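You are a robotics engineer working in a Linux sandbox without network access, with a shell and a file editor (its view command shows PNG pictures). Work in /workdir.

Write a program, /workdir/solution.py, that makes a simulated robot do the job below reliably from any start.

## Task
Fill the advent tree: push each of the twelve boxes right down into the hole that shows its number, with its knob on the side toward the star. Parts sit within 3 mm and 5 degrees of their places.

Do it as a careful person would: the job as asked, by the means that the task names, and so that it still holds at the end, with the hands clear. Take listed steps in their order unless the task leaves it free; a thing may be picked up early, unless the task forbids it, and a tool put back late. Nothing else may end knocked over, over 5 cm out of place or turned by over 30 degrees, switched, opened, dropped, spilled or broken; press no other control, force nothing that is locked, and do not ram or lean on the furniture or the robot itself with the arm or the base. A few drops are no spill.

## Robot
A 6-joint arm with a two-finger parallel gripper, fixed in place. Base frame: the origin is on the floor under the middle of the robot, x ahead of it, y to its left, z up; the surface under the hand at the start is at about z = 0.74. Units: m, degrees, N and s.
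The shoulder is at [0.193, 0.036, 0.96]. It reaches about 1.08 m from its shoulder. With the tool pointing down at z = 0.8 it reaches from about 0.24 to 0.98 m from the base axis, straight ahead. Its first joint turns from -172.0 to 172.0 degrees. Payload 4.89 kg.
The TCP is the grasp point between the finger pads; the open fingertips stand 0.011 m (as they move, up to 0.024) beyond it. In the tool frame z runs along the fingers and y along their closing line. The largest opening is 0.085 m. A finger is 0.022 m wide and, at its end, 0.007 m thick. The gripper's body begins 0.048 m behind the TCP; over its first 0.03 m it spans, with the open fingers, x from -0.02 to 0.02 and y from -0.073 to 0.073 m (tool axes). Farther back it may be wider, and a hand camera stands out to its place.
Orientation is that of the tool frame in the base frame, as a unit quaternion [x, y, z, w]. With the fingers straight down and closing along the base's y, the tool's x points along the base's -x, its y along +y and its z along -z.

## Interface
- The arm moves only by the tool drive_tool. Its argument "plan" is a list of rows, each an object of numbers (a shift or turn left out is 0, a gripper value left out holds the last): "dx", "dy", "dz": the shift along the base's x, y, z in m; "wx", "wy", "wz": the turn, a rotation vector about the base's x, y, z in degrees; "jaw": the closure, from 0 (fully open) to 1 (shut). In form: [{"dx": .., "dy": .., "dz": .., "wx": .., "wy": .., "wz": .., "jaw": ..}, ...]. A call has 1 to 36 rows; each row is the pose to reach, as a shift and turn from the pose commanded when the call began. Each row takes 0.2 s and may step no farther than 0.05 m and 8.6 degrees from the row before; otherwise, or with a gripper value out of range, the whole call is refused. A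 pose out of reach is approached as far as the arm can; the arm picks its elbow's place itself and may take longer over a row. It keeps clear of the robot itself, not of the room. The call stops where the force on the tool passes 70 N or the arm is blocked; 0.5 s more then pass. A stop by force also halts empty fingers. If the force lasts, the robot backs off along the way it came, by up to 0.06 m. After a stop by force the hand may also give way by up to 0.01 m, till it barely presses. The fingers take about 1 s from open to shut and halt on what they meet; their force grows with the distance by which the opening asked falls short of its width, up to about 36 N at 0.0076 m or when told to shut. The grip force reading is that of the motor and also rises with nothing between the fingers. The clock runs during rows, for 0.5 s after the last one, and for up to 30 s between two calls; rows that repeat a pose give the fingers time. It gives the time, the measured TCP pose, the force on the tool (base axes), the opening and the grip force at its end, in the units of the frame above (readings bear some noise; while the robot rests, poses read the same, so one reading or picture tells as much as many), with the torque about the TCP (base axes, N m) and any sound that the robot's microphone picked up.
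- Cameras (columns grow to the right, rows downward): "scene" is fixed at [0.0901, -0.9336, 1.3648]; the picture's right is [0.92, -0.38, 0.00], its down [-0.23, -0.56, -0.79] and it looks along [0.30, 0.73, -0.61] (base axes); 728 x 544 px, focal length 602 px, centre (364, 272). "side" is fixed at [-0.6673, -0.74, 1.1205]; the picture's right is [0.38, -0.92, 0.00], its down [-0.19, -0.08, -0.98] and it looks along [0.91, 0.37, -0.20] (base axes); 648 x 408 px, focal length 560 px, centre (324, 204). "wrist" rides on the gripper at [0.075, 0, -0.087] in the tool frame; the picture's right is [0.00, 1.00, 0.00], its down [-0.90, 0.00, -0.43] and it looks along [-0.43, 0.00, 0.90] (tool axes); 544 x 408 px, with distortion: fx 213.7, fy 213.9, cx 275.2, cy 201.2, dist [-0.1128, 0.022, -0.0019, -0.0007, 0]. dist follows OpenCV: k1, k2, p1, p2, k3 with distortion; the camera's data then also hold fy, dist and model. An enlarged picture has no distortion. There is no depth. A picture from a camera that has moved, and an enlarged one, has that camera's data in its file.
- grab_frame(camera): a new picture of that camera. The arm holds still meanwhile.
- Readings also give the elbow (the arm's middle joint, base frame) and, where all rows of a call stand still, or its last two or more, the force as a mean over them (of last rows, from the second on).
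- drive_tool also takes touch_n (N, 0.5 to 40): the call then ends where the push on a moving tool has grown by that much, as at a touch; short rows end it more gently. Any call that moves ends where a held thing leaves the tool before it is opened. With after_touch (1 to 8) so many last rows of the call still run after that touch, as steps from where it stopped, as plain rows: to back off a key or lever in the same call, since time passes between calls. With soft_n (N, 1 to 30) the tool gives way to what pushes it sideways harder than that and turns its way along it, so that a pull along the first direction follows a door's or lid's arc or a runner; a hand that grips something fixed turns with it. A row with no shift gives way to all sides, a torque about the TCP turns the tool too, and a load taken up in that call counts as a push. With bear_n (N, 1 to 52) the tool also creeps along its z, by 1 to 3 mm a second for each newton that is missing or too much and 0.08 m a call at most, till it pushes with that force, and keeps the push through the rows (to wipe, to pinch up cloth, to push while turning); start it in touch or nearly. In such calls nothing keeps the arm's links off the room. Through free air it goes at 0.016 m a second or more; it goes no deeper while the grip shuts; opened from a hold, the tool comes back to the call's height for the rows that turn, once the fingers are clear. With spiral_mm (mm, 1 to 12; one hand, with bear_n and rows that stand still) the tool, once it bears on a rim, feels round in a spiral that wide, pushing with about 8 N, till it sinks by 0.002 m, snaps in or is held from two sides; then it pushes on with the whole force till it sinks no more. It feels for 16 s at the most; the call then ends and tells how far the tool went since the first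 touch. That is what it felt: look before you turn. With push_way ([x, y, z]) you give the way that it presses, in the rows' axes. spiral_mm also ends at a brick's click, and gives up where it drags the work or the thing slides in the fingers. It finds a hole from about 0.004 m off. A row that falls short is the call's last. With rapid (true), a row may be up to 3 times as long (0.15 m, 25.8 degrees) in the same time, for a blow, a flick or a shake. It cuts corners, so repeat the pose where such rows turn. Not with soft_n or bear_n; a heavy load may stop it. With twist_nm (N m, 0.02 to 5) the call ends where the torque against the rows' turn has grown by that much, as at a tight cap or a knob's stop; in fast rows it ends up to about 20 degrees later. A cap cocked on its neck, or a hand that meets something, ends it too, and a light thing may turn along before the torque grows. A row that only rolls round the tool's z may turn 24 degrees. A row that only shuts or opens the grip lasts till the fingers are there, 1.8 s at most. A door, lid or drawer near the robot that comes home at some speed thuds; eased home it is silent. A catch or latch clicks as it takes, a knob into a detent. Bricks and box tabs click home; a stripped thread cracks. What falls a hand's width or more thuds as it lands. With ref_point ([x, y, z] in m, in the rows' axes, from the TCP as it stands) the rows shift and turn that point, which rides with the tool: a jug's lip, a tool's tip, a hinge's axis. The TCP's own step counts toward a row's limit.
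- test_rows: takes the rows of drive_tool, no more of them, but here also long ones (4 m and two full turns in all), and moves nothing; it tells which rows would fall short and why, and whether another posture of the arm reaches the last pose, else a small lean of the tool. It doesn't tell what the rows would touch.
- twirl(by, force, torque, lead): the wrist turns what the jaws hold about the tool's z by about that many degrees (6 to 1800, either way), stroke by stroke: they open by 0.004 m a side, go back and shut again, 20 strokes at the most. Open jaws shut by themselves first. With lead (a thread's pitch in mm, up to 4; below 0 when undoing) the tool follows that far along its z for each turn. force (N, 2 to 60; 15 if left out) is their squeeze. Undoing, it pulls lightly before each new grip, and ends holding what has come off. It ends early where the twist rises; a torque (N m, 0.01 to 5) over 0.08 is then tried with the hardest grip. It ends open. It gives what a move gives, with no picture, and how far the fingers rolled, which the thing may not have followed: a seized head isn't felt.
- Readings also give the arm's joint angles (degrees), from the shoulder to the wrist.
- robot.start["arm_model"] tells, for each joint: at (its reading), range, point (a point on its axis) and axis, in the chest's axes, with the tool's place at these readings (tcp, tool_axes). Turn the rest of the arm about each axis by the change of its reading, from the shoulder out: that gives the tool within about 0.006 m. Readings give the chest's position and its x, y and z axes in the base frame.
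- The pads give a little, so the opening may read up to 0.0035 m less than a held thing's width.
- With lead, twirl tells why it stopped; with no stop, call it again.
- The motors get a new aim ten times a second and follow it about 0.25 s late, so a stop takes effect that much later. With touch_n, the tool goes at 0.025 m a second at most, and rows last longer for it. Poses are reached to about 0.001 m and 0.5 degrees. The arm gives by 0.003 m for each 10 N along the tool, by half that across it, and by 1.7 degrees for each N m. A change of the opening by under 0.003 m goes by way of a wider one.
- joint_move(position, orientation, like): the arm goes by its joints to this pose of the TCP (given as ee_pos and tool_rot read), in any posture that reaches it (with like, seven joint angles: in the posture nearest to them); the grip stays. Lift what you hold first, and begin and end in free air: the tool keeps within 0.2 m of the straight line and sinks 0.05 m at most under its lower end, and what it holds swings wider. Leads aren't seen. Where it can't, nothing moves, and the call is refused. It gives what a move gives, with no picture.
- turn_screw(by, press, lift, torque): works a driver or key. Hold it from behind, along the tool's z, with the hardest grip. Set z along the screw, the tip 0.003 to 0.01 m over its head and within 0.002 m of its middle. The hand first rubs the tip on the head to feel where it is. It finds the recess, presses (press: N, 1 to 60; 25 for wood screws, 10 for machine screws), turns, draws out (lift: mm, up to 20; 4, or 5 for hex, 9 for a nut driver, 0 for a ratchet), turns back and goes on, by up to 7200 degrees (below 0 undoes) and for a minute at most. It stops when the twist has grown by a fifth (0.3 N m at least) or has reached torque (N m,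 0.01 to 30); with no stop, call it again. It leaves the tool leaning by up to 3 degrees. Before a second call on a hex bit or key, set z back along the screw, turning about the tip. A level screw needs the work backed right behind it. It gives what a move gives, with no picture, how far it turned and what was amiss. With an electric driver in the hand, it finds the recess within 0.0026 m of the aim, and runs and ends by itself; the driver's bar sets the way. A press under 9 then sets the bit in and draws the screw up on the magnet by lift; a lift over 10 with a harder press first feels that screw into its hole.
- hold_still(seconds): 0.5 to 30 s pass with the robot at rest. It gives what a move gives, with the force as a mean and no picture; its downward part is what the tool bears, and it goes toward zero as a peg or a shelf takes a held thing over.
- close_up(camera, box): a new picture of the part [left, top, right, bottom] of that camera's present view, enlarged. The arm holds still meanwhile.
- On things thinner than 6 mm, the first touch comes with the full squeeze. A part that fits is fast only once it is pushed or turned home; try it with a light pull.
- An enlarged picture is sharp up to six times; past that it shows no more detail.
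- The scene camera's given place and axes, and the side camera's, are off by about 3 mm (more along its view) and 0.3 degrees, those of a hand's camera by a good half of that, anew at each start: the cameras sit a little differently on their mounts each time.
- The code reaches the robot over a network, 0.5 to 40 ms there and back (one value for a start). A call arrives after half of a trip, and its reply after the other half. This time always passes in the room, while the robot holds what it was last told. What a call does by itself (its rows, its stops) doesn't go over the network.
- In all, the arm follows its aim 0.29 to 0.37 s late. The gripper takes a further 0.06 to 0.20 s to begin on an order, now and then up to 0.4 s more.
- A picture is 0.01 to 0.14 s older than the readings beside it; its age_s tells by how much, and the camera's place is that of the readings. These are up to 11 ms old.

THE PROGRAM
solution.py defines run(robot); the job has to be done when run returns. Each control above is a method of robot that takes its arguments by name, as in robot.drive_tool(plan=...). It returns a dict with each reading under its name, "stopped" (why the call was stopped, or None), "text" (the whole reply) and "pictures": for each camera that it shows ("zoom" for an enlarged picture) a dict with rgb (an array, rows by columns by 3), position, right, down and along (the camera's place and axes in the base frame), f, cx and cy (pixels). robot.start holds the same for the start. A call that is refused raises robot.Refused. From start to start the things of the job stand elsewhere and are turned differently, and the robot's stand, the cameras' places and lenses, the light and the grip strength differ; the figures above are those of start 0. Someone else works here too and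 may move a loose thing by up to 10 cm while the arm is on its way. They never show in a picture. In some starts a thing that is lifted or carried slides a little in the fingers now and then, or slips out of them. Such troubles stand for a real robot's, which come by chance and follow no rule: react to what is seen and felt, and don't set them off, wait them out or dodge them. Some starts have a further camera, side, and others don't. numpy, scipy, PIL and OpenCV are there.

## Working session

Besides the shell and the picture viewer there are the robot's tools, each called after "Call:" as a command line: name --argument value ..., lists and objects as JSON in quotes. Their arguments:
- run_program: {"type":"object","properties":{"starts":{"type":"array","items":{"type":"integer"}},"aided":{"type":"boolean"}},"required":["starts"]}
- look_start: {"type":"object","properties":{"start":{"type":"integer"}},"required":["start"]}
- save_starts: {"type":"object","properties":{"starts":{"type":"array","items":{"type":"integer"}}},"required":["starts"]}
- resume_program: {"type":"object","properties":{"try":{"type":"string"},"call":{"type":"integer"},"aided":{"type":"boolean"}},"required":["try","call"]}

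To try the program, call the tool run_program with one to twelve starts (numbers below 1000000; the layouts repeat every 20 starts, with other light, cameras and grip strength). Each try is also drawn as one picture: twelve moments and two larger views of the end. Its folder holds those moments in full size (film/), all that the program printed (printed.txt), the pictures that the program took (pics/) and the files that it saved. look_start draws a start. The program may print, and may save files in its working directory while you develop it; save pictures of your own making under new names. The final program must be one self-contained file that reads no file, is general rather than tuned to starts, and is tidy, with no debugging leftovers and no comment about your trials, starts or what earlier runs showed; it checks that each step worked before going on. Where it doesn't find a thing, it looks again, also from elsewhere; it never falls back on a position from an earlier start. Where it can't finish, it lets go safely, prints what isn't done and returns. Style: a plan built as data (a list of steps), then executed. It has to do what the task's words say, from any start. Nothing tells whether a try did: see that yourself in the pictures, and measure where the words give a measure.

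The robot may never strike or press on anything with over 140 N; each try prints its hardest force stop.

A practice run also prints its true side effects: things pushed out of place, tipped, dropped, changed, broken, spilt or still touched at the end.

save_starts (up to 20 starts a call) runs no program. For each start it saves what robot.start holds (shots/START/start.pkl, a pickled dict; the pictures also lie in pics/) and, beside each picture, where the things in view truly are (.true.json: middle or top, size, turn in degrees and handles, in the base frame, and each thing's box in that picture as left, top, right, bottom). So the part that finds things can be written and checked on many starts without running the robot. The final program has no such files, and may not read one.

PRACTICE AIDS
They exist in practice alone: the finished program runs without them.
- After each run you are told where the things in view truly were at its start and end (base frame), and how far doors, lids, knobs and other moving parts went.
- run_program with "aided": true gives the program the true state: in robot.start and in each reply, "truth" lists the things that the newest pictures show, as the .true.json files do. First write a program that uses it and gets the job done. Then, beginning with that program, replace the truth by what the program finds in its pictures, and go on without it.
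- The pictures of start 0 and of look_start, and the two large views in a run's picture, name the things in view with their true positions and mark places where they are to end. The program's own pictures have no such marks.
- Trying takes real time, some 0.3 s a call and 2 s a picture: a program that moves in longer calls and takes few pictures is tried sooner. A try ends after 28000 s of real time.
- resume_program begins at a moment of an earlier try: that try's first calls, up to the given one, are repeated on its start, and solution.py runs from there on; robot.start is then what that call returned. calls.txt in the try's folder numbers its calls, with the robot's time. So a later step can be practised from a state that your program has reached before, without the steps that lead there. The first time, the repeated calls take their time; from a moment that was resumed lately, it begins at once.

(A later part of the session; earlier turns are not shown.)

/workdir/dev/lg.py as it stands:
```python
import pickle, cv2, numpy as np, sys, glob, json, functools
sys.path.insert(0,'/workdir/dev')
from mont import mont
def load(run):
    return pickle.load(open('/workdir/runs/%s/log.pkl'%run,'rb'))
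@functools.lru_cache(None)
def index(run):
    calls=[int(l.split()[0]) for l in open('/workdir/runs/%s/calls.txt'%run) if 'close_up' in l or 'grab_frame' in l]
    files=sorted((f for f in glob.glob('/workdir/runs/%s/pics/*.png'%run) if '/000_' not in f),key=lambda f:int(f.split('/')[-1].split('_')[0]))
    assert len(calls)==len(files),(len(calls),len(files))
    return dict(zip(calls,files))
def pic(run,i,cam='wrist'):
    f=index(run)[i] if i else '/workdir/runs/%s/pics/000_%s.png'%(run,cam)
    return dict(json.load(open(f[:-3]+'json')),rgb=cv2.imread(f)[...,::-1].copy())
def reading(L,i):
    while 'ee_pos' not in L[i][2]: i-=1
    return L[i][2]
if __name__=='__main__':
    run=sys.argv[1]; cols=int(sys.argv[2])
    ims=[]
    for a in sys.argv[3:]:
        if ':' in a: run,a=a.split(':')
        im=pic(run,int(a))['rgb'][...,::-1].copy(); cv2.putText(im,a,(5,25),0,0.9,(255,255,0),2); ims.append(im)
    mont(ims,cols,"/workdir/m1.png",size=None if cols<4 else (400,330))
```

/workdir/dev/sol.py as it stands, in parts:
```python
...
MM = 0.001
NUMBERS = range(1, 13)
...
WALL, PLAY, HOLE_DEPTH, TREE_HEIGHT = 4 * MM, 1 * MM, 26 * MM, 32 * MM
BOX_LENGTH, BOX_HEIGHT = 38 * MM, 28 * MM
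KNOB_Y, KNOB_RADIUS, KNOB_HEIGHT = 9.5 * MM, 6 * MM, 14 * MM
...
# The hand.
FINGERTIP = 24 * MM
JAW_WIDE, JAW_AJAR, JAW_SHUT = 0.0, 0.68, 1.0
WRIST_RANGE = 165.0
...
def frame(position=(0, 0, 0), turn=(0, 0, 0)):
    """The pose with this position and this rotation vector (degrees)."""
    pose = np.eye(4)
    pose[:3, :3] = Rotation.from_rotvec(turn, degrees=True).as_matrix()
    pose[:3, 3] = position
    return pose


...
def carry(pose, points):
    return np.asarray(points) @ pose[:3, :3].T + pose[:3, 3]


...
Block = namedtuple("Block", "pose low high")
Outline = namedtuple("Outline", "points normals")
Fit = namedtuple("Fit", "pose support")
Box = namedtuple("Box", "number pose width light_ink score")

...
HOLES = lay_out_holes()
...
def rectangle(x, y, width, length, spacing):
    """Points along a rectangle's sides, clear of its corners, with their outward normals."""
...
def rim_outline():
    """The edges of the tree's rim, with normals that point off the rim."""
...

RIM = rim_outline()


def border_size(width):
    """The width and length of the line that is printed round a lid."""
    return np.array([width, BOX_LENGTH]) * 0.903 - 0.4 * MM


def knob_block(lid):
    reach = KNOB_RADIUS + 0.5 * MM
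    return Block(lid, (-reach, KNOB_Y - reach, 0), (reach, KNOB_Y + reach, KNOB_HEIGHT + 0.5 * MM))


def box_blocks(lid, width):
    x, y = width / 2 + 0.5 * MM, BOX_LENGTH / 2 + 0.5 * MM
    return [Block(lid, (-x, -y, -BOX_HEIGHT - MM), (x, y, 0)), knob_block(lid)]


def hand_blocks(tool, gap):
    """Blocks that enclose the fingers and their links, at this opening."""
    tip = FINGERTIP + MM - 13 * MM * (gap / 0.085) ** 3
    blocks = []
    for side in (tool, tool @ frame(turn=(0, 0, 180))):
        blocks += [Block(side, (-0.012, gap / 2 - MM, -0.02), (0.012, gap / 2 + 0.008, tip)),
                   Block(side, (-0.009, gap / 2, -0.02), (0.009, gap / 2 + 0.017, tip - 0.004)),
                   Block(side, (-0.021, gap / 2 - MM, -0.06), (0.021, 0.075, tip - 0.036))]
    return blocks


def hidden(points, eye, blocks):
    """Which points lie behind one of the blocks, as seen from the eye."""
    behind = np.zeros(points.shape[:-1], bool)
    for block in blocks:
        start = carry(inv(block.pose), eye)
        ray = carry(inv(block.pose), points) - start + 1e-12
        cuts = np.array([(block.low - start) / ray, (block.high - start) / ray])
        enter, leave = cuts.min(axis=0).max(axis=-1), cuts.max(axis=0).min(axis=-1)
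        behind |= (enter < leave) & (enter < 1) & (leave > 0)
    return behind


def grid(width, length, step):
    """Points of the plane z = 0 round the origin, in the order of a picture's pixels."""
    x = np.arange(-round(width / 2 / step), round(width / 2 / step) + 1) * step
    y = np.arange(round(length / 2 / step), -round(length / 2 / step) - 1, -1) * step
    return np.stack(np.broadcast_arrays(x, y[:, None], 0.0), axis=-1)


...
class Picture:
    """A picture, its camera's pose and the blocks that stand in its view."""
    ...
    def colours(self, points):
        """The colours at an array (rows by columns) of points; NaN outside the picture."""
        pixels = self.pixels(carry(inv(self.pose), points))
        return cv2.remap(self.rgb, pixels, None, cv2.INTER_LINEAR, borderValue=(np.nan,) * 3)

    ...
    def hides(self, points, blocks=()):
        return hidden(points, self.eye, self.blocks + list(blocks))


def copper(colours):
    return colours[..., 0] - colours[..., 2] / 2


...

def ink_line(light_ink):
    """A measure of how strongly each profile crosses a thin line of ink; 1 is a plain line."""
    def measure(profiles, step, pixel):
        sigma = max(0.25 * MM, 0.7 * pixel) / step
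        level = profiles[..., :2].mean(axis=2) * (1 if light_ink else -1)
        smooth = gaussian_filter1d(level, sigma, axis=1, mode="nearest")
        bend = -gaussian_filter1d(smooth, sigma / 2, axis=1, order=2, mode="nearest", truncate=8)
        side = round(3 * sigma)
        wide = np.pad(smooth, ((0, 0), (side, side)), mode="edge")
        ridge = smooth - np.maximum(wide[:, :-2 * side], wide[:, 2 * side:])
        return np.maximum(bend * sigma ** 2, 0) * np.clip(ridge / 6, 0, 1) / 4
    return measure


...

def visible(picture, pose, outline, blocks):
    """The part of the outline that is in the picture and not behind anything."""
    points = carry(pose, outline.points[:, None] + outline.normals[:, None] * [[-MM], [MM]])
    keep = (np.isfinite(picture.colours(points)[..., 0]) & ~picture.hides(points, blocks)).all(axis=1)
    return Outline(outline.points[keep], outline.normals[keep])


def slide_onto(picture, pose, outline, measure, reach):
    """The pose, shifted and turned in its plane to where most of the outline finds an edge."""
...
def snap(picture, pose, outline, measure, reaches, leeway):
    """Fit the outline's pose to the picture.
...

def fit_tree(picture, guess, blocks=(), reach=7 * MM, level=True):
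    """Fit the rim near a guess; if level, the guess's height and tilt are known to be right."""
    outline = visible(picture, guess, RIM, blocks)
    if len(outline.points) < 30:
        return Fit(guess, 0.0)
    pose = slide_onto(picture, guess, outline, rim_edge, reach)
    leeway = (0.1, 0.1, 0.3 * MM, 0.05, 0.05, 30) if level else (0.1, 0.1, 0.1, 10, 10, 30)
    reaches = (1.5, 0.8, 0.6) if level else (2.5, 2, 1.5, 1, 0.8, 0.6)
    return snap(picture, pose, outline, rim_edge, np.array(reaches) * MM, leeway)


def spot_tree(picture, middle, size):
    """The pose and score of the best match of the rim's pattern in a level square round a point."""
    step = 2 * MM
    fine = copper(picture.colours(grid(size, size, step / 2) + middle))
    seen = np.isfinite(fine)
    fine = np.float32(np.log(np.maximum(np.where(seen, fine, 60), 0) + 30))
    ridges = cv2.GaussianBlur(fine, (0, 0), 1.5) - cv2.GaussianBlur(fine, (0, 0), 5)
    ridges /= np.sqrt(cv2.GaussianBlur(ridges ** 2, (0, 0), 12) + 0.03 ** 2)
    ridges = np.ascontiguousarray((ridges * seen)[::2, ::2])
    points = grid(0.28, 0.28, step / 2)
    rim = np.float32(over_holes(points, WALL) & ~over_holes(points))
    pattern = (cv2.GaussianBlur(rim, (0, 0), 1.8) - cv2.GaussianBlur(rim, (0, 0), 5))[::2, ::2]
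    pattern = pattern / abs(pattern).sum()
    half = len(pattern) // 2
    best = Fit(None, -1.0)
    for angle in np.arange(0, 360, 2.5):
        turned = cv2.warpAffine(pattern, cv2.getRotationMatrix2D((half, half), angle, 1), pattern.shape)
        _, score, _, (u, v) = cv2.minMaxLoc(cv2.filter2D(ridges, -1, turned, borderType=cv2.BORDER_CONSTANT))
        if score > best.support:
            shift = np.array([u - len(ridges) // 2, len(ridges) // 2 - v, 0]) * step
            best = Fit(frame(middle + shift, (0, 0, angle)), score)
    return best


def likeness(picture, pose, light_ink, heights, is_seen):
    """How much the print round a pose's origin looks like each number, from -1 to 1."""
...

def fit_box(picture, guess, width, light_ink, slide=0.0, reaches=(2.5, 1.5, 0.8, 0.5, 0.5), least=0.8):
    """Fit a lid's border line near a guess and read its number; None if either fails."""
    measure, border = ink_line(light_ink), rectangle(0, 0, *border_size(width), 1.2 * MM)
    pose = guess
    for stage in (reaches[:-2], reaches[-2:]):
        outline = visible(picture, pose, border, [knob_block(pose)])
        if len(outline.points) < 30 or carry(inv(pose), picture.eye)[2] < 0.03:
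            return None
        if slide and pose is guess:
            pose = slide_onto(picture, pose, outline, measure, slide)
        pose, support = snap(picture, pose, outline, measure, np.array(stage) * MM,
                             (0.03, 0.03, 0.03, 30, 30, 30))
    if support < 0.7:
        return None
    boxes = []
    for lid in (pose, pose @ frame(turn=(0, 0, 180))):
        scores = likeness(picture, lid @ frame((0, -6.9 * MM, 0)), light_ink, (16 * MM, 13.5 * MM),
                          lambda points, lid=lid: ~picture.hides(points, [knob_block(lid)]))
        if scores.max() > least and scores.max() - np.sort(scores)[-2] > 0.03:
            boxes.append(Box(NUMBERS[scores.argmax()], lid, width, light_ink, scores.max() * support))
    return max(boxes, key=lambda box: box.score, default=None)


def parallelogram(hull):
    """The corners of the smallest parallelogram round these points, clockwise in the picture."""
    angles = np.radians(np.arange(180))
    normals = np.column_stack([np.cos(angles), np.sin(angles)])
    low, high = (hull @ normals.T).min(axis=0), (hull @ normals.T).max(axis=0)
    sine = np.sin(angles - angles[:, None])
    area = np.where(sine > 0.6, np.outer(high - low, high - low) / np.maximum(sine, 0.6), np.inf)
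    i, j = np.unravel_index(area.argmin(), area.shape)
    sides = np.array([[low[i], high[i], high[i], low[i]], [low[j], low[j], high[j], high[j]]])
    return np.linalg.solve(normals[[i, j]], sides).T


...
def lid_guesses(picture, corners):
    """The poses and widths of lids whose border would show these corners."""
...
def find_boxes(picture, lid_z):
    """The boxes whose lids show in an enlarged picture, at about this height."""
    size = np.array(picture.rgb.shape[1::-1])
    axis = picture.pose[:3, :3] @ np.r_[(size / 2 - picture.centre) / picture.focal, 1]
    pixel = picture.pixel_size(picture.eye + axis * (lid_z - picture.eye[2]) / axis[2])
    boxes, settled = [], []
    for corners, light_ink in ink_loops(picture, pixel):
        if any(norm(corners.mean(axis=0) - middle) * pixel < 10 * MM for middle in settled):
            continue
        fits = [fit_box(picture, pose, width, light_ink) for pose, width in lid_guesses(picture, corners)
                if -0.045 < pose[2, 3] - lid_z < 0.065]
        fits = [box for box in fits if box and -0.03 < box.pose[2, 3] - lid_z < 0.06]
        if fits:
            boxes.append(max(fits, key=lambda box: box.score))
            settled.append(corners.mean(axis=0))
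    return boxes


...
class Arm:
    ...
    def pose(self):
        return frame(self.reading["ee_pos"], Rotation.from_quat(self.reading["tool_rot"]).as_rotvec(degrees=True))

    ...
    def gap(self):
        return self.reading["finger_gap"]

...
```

View /workdir/m1.png

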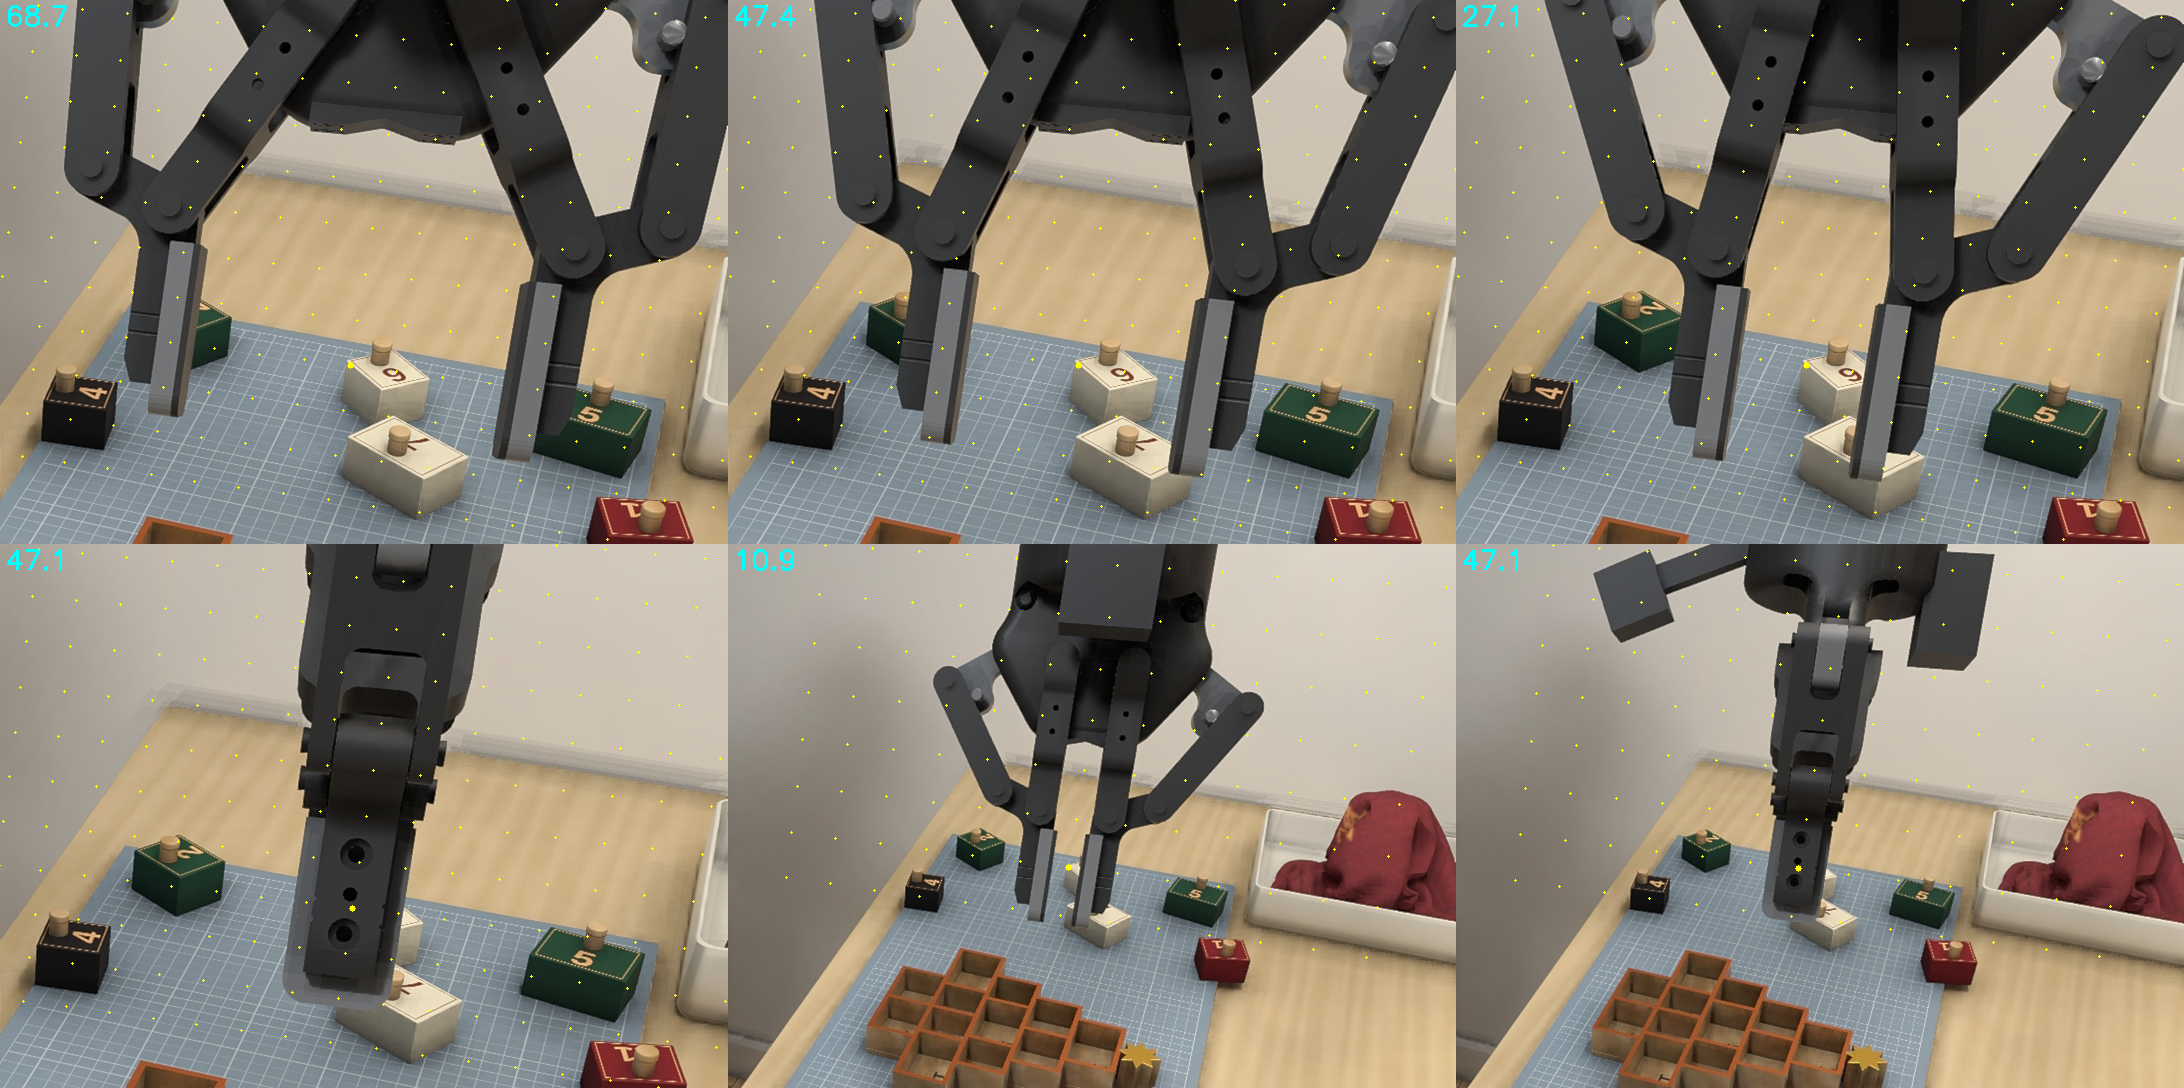

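```bash
cd /workdir/dev; python3 - <<'EOF'
p='p1_model.py'; s=open(p).read()
s=s.replace('''BOX_LENGTH, BOX_HEIGHT''','''STAR_SIZE = 36 * MM
BOX_LENGTH, BOX_HEIGHT''',1)
s=s.replace('''FINGERTIP = 24 * MM
''','''FINGERTIP, FINGER_WIDTH, FULL_OPENING = 24 * MM, 22 * MM, 85 * MM
''')
s=s.replace('''Box = namedtuple("Box", "number pose width light_ink score")''','''Box = namedtuple("Box", "number pose width light_ink colour score")''')
a=s.index('def box_blocks'); b=s.index('def hidden')
s=s[:a]+'''def box_blocks(lid, width, margin=0.0):
    x, y = width / 2 + margin, BOX_LENGTH / 2 + margin
    return [Block(lid, (-x, -y, -BOX_HEIGHT - margin), (x, y, 0)), knob_block(lid)]


def tree_blocks(tree):
    """The tree taken as solid, with its star and the mat that it stands on."""
    blocks = [Block(tree, (-2, -2, -1), (2, 2, -TREE_HEIGHT))]
    for row in {hole.y for hole in HOLES}:
        x = max(hole.x + (hole.width + PLAY) / 2 for hole in HOLES if hole.y == row) + WALL
        y = (BOX_LENGTH + PLAY) / 2 + WALL
        blocks.append(Block(tree, (-x, row - y, -1), (x, row + y, 0)))
    top = max(block.high[1] for block in blocks[1:])
    return blocks + [Block(tree, (-STAR_SIZE / 2, top, -1), (STAR_SIZE / 2, top + STAR_SIZE, 0))]


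def fingertip(gap):
    """How far the fingertips stand beyond the TCP at this opening."""
    return FINGERTIP - 13 * MM * (max(gap, 0) / FULL_OPENING) ** 2.3


def finger_blocks(tool, gap):
    """Blocks that enclose the pads, their backings and the links, at this opening."""
    tip, face = fingertip(gap), gap / 2
    blocks = [Block(tool, (-0.021, -0.04, -0.08), (0.021, 0.04, -0.047))]
    for side in (tool, tool @ frame(turn=(0, 0, 180))):
        blocks += [Block(side, (-0.012, face - MM, tip - 0.04), (0.012, face + 0.008, tip + MM)),
                   Block(side, (-0.009, face, tip - 0.04), (0.009, face + 0.016, tip - 0.004)),
                   Block(side, (-0.021, face - MM, -0.06), (0.021, 0.075, tip - 0.038))]
    return blocks


def hand_points(gap):
    """Points all over the hand in the tool's frame, with the camera and the plug opposite it."""
    mounts = [Block(np.eye(4), (-0.068, -0.025, -0.11), (0.105, 0.025, -0.086)),
              Block(np.eye(4), (-0.045, -0.075, -0.11), (0.045, 0.075, -0.1))]
    return points_in(finger_blocks(np.eye(4), gap) + mounts)


def points_in(blocks, spacing=11 * MM):
    lattices = []
    for block in blocks:
        lines = [np.linspace(low, high, int((high - low) / spacing) + 2) for low, high in zip(block.low, block.high)]
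        lattices.append(carry(block.pose, list(product(*lines))))
    return np.vstack(lattices)


def clearance(points, blocks):
    """The least distance from the points to the blocks; below 0 if a point lies inside one."""
    least = np.inf
    for block in blocks:
        local = carry(inv(block.pose), points)
        beyond = np.maximum(block.low - local, local - block.high)
        least = min(least, (norm(np.maximum(beyond, 0), axis=1) + np.minimum(beyond.max(axis=1), 0)).min())
    return least


'''+s[b:]
s=s.replace('''RIM = rim_outline()
''','''RIM = rim_outline()
RIM_MIDDLE = Outline(RIM.points - RIM.normals * WALL / 2, RIM.normals)
''')
open(p,'w').write(s)

p='p2_vision.py'; s=open(p).read()
s=s.replace('''def ink_line(light_ink):''','''def rim_band(profiles, step, pixel):
    """How much more like copper each profile is than its surroundings; 1 is a faint rim."""
    narrow, wide = (gaussian_filter1d(np.nan_to_num(copper(profiles)), max(sigma, pixel) / step, mode="nearest")
                    for sigma in (WALL / 4, WALL))
    return np.maximum(narrow - wide, 0) / 20


def ink_line(light_ink):''')
s=s.replace('''def visible(picture, pose, outline, blocks):
    """The part of the outline that is in the picture and not behind anything."""
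    points = carry(pose, outline.points[:, None] + outline.normals[:, None] * [[-MM], [MM]])''','''def visible(picture, pose, outline, blocks, outward=MM):
    """The part of the outline that is in the picture and not behind anything."""
    points = carry(pose, outline.points[:, None] + outline.normals[:, None] * [[-MM], [outward]])''')
a=s.index('def fit_tree'); b=s.index('def spot_tree')
s=s[:a]+'''def fit_tree(picture, guess, blocks=(), level=True):
    """Fit the rim near a guess; if level, the guess's height and tilt are known to be right."""
    bands = visible(picture, guess, RIM_MIDDLE, blocks)
    if len(bands.points) < 30:
        return Fit(guess, 0.0)
    pose = slide_onto(picture, guess, bands, rim_band, 7 * MM)
    leeway = (0.1, 0.1, 0.3 * MM, 0.05, 0.05, 30) if level else (0.1, 0.1, 0.1, 10, 10, 30)
    reaches = (2, 1.5, 0.8, 0.6) if level else (2.5, 2, 1.5, 1, 0.8, 0.6)
    edges = visible(picture, pose, RIM, blocks, outward=0)
    return snap(picture, pose, edges, rim_edge, np.array(reaches) * MM, leeway)


'''+s[b:]
a=s.index('def fit_box'); b=s.index('def parallelogram')
s=s[:a]+'''def fit_border(picture, guess, width, light_ink, slide=0.0, reaches=(2.5, 1.5, 0.8, 0.5, 0.5)):
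    """Fit the line that is printed round a lid, near a guess."""
    measure, border = ink_line(light_ink), rectangle(0, 0, *border_size(width), 1.2 * MM)
    pose = guess
    for stage in (reaches[:-2], reaches[-2:]):
        outline = visible(picture, pose, border, [knob_block(pose)])
        if len(outline.points) < 30 or carry(inv(pose), picture.eye)[2] < 0.03:
            return Fit(guess, 0.0)
        if slide and pose is guess:
            pose = slide_onto(picture, pose, outline, measure, slide)
        pose, support = snap(picture, pose, outline, measure, np.array(stage) * MM,
                             (0.03, 0.03, 0.03, 30, 30, 30))
    return Fit(pose, support)


def read_lid(picture, border, width, light_ink, least=0.8):
    """The box whose lid has this fitted border, by its number; None if that is not plain."""
    boxes = []
    for lid in (border.pose, border.pose @ frame(turn=(0, 0, 180))) if border.support > 0.7 else ():
        scores = likeness(picture, lid @ frame((0, -6.9 * MM, 0)), light_ink, (16 * MM, 13.5 * MM),
                          lambda points, lid=lid: ~picture.hides(points, [knob_block(lid)]))
        if scores.max() > least and scores.max() - np.sort(scores)[-2] > 0.03:
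            face = carry(lid, grid(width - 2 * MM, BOX_LENGTH - 2 * MM, MM))
            colour = np.nanmedian(picture.colours(face)[~picture.hides(face, [knob_block(lid)])], axis=0)
            boxes.append(Box(NUMBERS[scores.argmax()], lid, width, light_ink, colour, scores.max() * border.support))
    return max(boxes, key=lambda box: box.score, default=None)


def refit_box(picture, box, guess, slide, least=0.65):
    """A known box as it shows near a guess of its pose; None if it is not there."""
    border = fit_border(picture, guess, box.width, box.light_ink, slide)
    seen = read_lid(picture, border, box.width, box.light_ink, least)
    return seen._replace(colour=box.colour) if seen and seen.number == box.number else None


'''+s[b:]
s=s.replace('''        fits = [fit_box(picture, pose, width, light_ink) for pose, width in lid_guesses(picture, corners)
                if''','''        fits = [read_lid(picture, fit_border(picture, pose, width, light_ink), width, light_ink)
                for pose, width in lid_guesses(picture, corners) if''')
open(p,'w').write(s)
p='p3_arm.py'; s=open(p).read(); s=s.replace('hand_blocks','finger_blocks'); open(p,'w').write(s)
EOF
python3 mk.py
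cat > t3.py <<'EOF'
from lg import *
from sol import *
import time
cases=[]
for run in ('008_start2','008_start5','008_start6','008_start8'):
    L,E=load(run); P={e[1]:e for e in E if e[0]=='pic'}
    def picture(c):
        r=reading(L,c); T=frame(r['ee_pos'],Rotation.from_quat(r['tool_rot']).as_rotvec(degrees=True))
        return Picture(pic(run,c),P[c][2],finger_blocks(T,r['finger_gap']))
    known={}
    for e in E:
        if e[0]!='fallen': continue
        _,n,calls,truth,tree,seated,boxes=e
        if truth[0]['centre'][2]<0.5: continue
        cs=sorted(index(run)); k=cs.index(calls[0])
        own=[b for b in find_boxes(picture(cs[k-2]),0.777) if b.number==n]
        assert own,(run,n)
        others=[b for m,bb in boxes.items() for b in box_blocks(bb[1],bb[2],2*MM)]
        for m in seated:
            h=HOLES[m-1]; others+=box_blocks(tree@frame((h.x,h.y,0.002)),h.width,2*MM)
        cases.append(dict(run=run,n=n,calls=calls,truth=truth[0],tree=tree,own=own[0],others=others,seated=seated,
            data=[(pic(run,c),P[c][2],picture(c).blocks) for c in calls]))
        print(run,n,own[0].colour,own[0].score,truth[0]['tilt'])
pickle.dump(cases,open('/tmp/cases.pkl','wb'))
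EOF
python3 t3.py
```

```text
008_start2 6 [114.33154   41.666016  44.129883] 0.6843401821920917 26
008_start2 8 [51.975586 73.       61.414062] 0.6833781189179096 90
008_start2 7 [207.78125 192.      169.14062] 0.8292877234072473 0
008_start2 5 [38.41992 60.63672 46.40625] 0.8437481553834216 0
008_start2 10 [56.574707 53.942383 56.26172 ] 0.8455220659345031 90
008_start2 4 [43.34375 40.17578 39.29004] 0.6877775333945478 90
008_start2 1 [118.40625   43.697266  46.865234] 0.8503689723302947 0
008_start2 9 [170.06055 155.12402 135.37793] 0.6886840530745806 0
008_start2 2 [38.554688 62.989258 48.492188] 0.7830096574737929 13
008_start5 7 [211.54053 193.6914  165.52002] 0.8397929680829429 0
008_start5 12 [51.       47.       45.124023] 0.7849928000560471 90
008_start5 4 [51.       46.73633  44.728516] 0.6881996055418224 14
008_start5 10 [54.11914 50.15332 48.44629] 0.8518790287728297 0
008_start5 5 [59.73633  80.390625 63.9375  ] 0.8260842465398174 90
008_start5 2 [61.859863 82.890625 66.359375] 0.7766402444668267 15
008_start5 9 [209.28613 189.65234 161.     ] 0.6815336556481136 0
008_start5 11 [130.1875    51.203125  51.492188] 0.8059975848278571 0
008_start5 8 [51.140625 75.96875  58.847656] 0.6901539976756211 90
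008_start6 3 [201.25781 185.      173.     ] 0.7682736693682498 0
008_start6 9 [196.90625 179.85938 165.01318] 0.6883446919075553 80
008_start6 12 [47.46875  44.652344 47.34375 ] 0.7841848221251344 37
008_start6 6 [117.046875  45.05371   51.086914] 0.6873048830410409 0
008_start6 10 [51.96875 49.40625 53.625  ] 0.8505492635968896 0
008_start6 7 [194.98047 178.4375  164.09082] 0.8400250201394919 0
008_start6 5 [44.       64.33887  54.046875] 0.8446353530952484 0
008_start8 5 [40.427734 67.87891  54.585938] 0.8169024853599018 4
008_start8 11 [121.        42.746094  47.3125  ] 0.7865599782419337 90
008_start8 9 [191.65625 184.81396 167.40137] 0.6832646982579076 90
008_start8 1 [131.16016  59.7959   66.15137] 0.8484515920654642 0
008_start8 8 [48.     77.875  64.5625] 0.6894214855841271 90
008_start8 6 [110.66797   41.129883  45.973633] 0.6851587464922114 0
```

```bash
cd /workdir; ls; ls dev dev/v1 runs; wc -l dev/*.py; cat dev/mk.py; cat dev/p1_model.py
```

```text
dev
m1.png
pics
runs
shots
solution.py
start0
dev:
a1.py
a2.py
a3.py
a4.py
a5.py
a6.py
a7.py
base.py
base2.py
bobs.pkl
bobs2.pkl
geo.py
glyphs.pkl
glyphs.txt
lg.py
mk.py
mont.py
p1_model.py
p2_vision.py
p3_arm.py
p4_job.py
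sol.py
t1.py
t2.py
t3.py
tobs.pkl
trace.py
v1
x1.py
x2.py

dev/v1:
p1_model.py
p2_vision.py
p3_arm.py
p4_job.py

runs:
002_start0
003_start0
004_start0
005_start0
006_start0
007_start1
007_start3
007_start4
007_start7
008_start2
008_start5
008_start6
008_start8
009_start0
    24 dev/a1.py
    18 dev/a2.py
    16 dev/a3.py
    45 dev/a4.py
    40 dev/a5.py
    12 dev/a6.py
    23 dev/a7.py
    38 dev/base.py
   182 dev/base2.py
   103 dev/geo.py
    24 dev/lg.py
     7 dev/mk.py
    13 dev/mont.py
   265 dev/p1_model.py
   300 dev/p2_vision.py
    93 dev/p3_arm.py
   331 dev/p4_job.py
  1013 dev/sol.py
    11 dev/t1.py
    15 dev/t2.py
    24 dev/t3.py
    59 dev/trace.py
    52 dev/x1.py
    27 dev/x2.py
  2735 total
import sys,glob
parts=sorted(glob.glob('/workdir/dev/p[0-9]_*.py'))
src=''.join(open(p).read() for p in parts).replace('@@GLYPHS@@',open('/workdir/dev/glyphs.txt').read())
open('/workdir/dev/sol.py','w').write(src)
if len(sys.argv)>1:
    extra=''.join(open('/workdir/dev/'+a).read() for a in sys.argv[1:] if a!='clean')
    open('/workdir/solution.py','w').write(src+extra)
"""Fill the advent tree: push each numbered box into the hole that shows its number.

Poses are 4 x 4 matrices in the base frame, lengths are metres. The tree's frame lies on the rim,
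in the middle of the middle hole, with y toward the star. A box's frame lies in the middle of its
lid, with y toward the knob. So a box sits right when its axes are those of the tree.
"""
from collections import namedtuple
from itertools import product

import cv2
import numpy as np
from numpy.linalg import inv, norm
from scipy.ndimage import gaussian_filter1d
from scipy.optimize import least_squares, linear_sum_assignment
from scipy.spatial.transform import Rotation

MM = 0.001
NUMBERS = range(1, 13)

# The tree: the widths of the boxes that its rows take, from the star down.
ROWS = ((56,), (44, 44), (34, 56, 34), (56, 34, 34, 56), (44, 44))
WALL, PLAY, HOLE_DEPTH, TREE_HEIGHT = 4 * MM, 1 * MM, 26 * MM, 32 * MM
STAR_SIZE = 36 * MM
BOX_LENGTH, BOX_HEIGHT = 38 * MM, 28 * MM
KNOB_Y, KNOB_RADIUS, KNOB_HEIGHT = 9.5 * MM, 6 * MM, 14 * MM
TABLE_Z = 0.74

# The hand.
FINGERTIP, FINGER_WIDTH, FULL_OPENING = 24 * MM, 22 * MM, 85 * MM
JAW_WIDE, JAW_AJAR, JAW_SHUT = 0.0, 0.68, 1.0
WRIST_RANGE = 165.0
VIEW_RADII = (0.38, 0.84)

GLYPH_SHEET = """
@@GLYPHS@@
"""


class Trouble(Exception):
    """A step did not work; the message says what was seen or felt."""


# ---------------------------------------------------------------- poses

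def frame(position=(0, 0, 0), turn=(0, 0, 0)):
    """The pose with this position and this rotation vector (degrees)."""
    pose = np.eye(4)
    pose[:3, :3] = Rotation.from_rotvec(turn, degrees=True).as_matrix()
    pose[:3, 3] = position
    return pose


def turn_of(pose):
    return Rotation.from_matrix(pose[:3, :3]).as_rotvec(degrees=True)


def carry(pose, points):
    return np.asarray(points) @ pose[:3, :3].T + pose[:3, 3]


def raised(pose, height):
    return frame((0, 0, height)) @ pose


def at_height(pose, z):
    return raised(pose, z - pose[2, 3])


def heading(pose):
    """How far the pose's y axis is turned about the vertical, in degrees."""
    return np.degrees(np.arctan2(-pose[0, 1], pose[1, 1]))


def lean(pose):
    """The angle between the pose's z axis and straight up, in degrees."""
    return np.degrees(np.arccos(np.clip(pose[2, 2], -1, 1)))


def levelled(pose):
    return frame(pose[:3, 3], (0, 0, heading(pose)))


def wrap(angle):
    return (angle + 180) % 360 - 180


def apart(first, second):
    """The distance and the angle between two poses."""
    between = inv(first) @ second
    return norm(between[:3, 3]), norm(turn_of(between))


# The tool pointing down, its fingers closing along x and its camera on the side of -y.
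HAND_DOWN = frame(turn=(0, 0, 90)) @ frame(turn=(0, 180, 0))
# The tool's pose in the frame of a box that it holds by the knob.
KNOB_GRIP = frame((0, KNOB_Y, FINGERTIP + 1.5 * MM)) @ HAND_DOWN


# ---------------------------------------------------------------- shapes

Hole = namedtuple("Hole", "x y width")
Block = namedtuple("Block", "pose low high")
Outline = namedtuple("Outline", "points normals")
Fit = namedtuple("Fit", "pose support")
Box = namedtuple("Box", "number pose width light_ink colour score")


def lay_out_holes():
    holes = []
    for row, widths in enumerate(ROWS):
        pitches = np.array(widths) * MM + PLAY + WALL
        middles = np.cumsum(pitches) - pitches / 2 - pitches.sum() / 2
        y = (len(ROWS) // 2 - row) * (BOX_LENGTH + PLAY + WALL)
        holes += [Hole(x, y, width * MM) for x, width in zip(middles, widths)]
    return holes


HOLES = lay_out_holes()


def over_hole(points, hole, margin=0.0):
    return ((abs(points[..., 0] - hole.x) < (hole.width + PLAY) / 2 + margin)
            & (abs(points[..., 1] - hole.y) < (BOX_LENGTH + PLAY) / 2 + margin))


def over_holes(points, margin=0.0):
    return np.any([over_hole(points, hole, margin) for hole in HOLES], axis=0)


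def rectangle(x, y, width, length, spacing):
    """Points along a rectangle's sides, clear of its corners, with their outward normals."""
    points, normals = [], []
    half = np.array([width, length, 0]) / 2
    for axis, side in product((0, 1), (-1, 1)):
        normal, along = side * np.eye(3)[axis], np.eye(3)[1 - axis]
        reach = half[1 - axis] - 2 * MM
        for place in np.linspace(-reach, reach, int(2 * reach / spacing) + 1):
            points.append((x, y, 0) + normal * half + along * place)
            normals.append(normal)
    return Outline(np.array(points), np.array(normals))


def rim_outline():
    """The edges of the tree's rim, with normals that point off the rim."""
    points, normals = [], []
    for hole in HOLES:
        width, length = hole.width + PLAY, BOX_LENGTH + PLAY
        inner = rectangle(hole.x, hole.y, width, length, 3 * MM)
        outer = rectangle(hole.x, hole.y, width + 2 * WALL, length + 2 * WALL, 3 * MM)
        free = ~over_holes(outer.points + outer.normals * 2 * MM, WALL + MM)
        points += [inner.points, outer.points[free]]
        normals += [-inner.normals, outer.normals[free]]
    return Outline(np.vstack(points), np.vstack(normals))


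RIM = rim_outline()
RIM_MIDDLE = Outline(RIM.points - RIM.normals * WALL / 2, RIM.normals)


def border_size(width):
    """The width and length of the line that is printed round a lid."""
    return np.array([width, BOX_LENGTH]) * 0.903 - 0.4 * MM


def knob_block(lid):
    reach = KNOB_RADIUS + 0.5 * MM
    return Block(lid, (-reach, KNOB_Y - reach, 0), (reach, KNOB_Y + reach, KNOB_HEIGHT + 0.5 * MM))


def box_blocks(lid, width, margin=0.0):
    x, y = width / 2 + margin, BOX_LENGTH / 2 + margin
    return [Block(lid, (-x, -y, -BOX_HEIGHT - margin), (x, y, 0)), knob_block(lid)]


def tree_blocks(tree):
    """The tree taken as solid, with its star and the mat that it stands on."""
    blocks = [Block(tree, (-2, -2, -1), (2, 2, -TREE_HEIGHT))]
    for row in {hole.y for hole in HOLES}:
        x = max(hole.x + (hole.width + PLAY) / 2 for hole in HOLES if hole.y == row) + WALL
        y = (BOX_LENGTH + PLAY) / 2 + WALL
        blocks.append(Block(tree, (-x, row - y, -1), (x, row + y, 0)))
    top = max(block.high[1] for block in blocks[1:])
    return blocks + [Block(tree, (-STAR_SIZE / 2, top, -1), (STAR_SIZE / 2, top + STAR_SIZE, 0))]


def fingertip(gap):
    """How far the fingertips stand beyond the TCP at this opening."""
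    return FINGERTIP - 13 * MM * (max(gap, 0) / FULL_OPENING) ** 2.3


def finger_blocks(tool, gap):
    """Blocks that enclose the pads, their backings and the links, at this opening."""
    tip, face = fingertip(gap), gap / 2
    blocks = [Block(tool, (-0.021, -0.04, -0.08), (0.021, 0.04, -0.047))]
    for side in (tool, tool @ frame(turn=(0, 0, 180))):
        blocks += [Block(side, (-0.012, face - MM, tip - 0.04), (0.012, face + 0.008, tip + MM)),
                   Block(side, (-0.009, face, tip - 0.04), (0.009, face + 0.016, tip - 0.004)),
                   Block(side, (-0.021, face - MM, -0.06), (0.021, 0.075, tip - 0.038))]
    return blocks


def hand_points(gap):
    """Points all over the hand in the tool's frame, with the camera and the plug opposite it."""
    mounts = [Block(np.eye(4), (-0.068, -0.025, -0.11), (0.105, 0.025, -0.086)),
              Block(np.eye(4), (-0.045, -0.075, -0.11), (0.045, 0.075, -0.1))]
    return points_in(finger_blocks(np.eye(4), gap) + mounts)


def points_in(blocks, spacing=11 * MM):
    lattices = []
    for block in blocks:
        lines = [np.linspace(low, high, int((high - low) / spacing) + 2) for low, high in zip(block.low, block.high)]
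        lattices.append(carry(block.pose, list(product(*lines))))
    return np.vstack(lattices)


def clearance(points, blocks):
    """The least distance from the points to the blocks; below 0 if a point lies inside one."""
    least = np.inf
    for block in blocks:
        local = carry(inv(block.pose), points)
        beyond = np.maximum(block.low - local, local - block.high)
        least = min(least, (norm(np.maximum(beyond, 0), axis=1) + np.minimum(beyond.max(axis=1), 0)).min())
    return least


def hidden(points, eye, blocks):
    """Which points lie behind one of the blocks, as seen from the eye."""
    behind = np.zeros(points.shape[:-1], bool)
    for block in blocks:
        start = carry(inv(block.pose), eye)
        ray = carry(inv(block.pose), points) - start + 1e-12
        cuts = np.array([(block.low - start) / ray, (block.high - start) / ray])
        enter, leave = cuts.min(axis=0).max(axis=-1), cuts.max(axis=0).min(axis=-1)
        behind |= (enter < leave) & (enter < 1) & (leave > 0)
    return behind


def grid(width, length, step):
    """Points of the plane z = 0 round the origin, in the order of a picture's pixels."""
    x = np.arange(-round(width / 2 / step), round(width / 2 / step) + 1) * step
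    y = np.arange(round(length / 2 / step), -round(length / 2 / step) - 1, -1) * step
    return np.stack(np.broadcast_arrays(x, y[:, None], 0.0), axis=-1)


def read_glyphs():
    glyphs = []
    for band in GLYPH_SHEET.strip().split("\n\n"):
        for rows in zip(*(line.split() for line in band.splitlines())):
            glyphs.append(np.float32([[".+#".index(mark) / 2 for mark in row] for row in rows]))
    return glyphs


GLYPHS = read_glyphs()


def numeral(number, points, height):
    """How much ink lies at these points when the number is printed round the origin."""
    sheet = np.hstack([GLYPHS[int(digit)] for digit in str(number)])
    rows, columns = sheet.shape
    u = points[..., 0] / height * rows * 1.03 + (columns - 1) / 2
    v = -points[..., 1] / height * rows + (rows - 1) / 2
    return cv2.remap(sheet, np.float32(u), np.float32(v), cv2.INTER_LINEAR)
```

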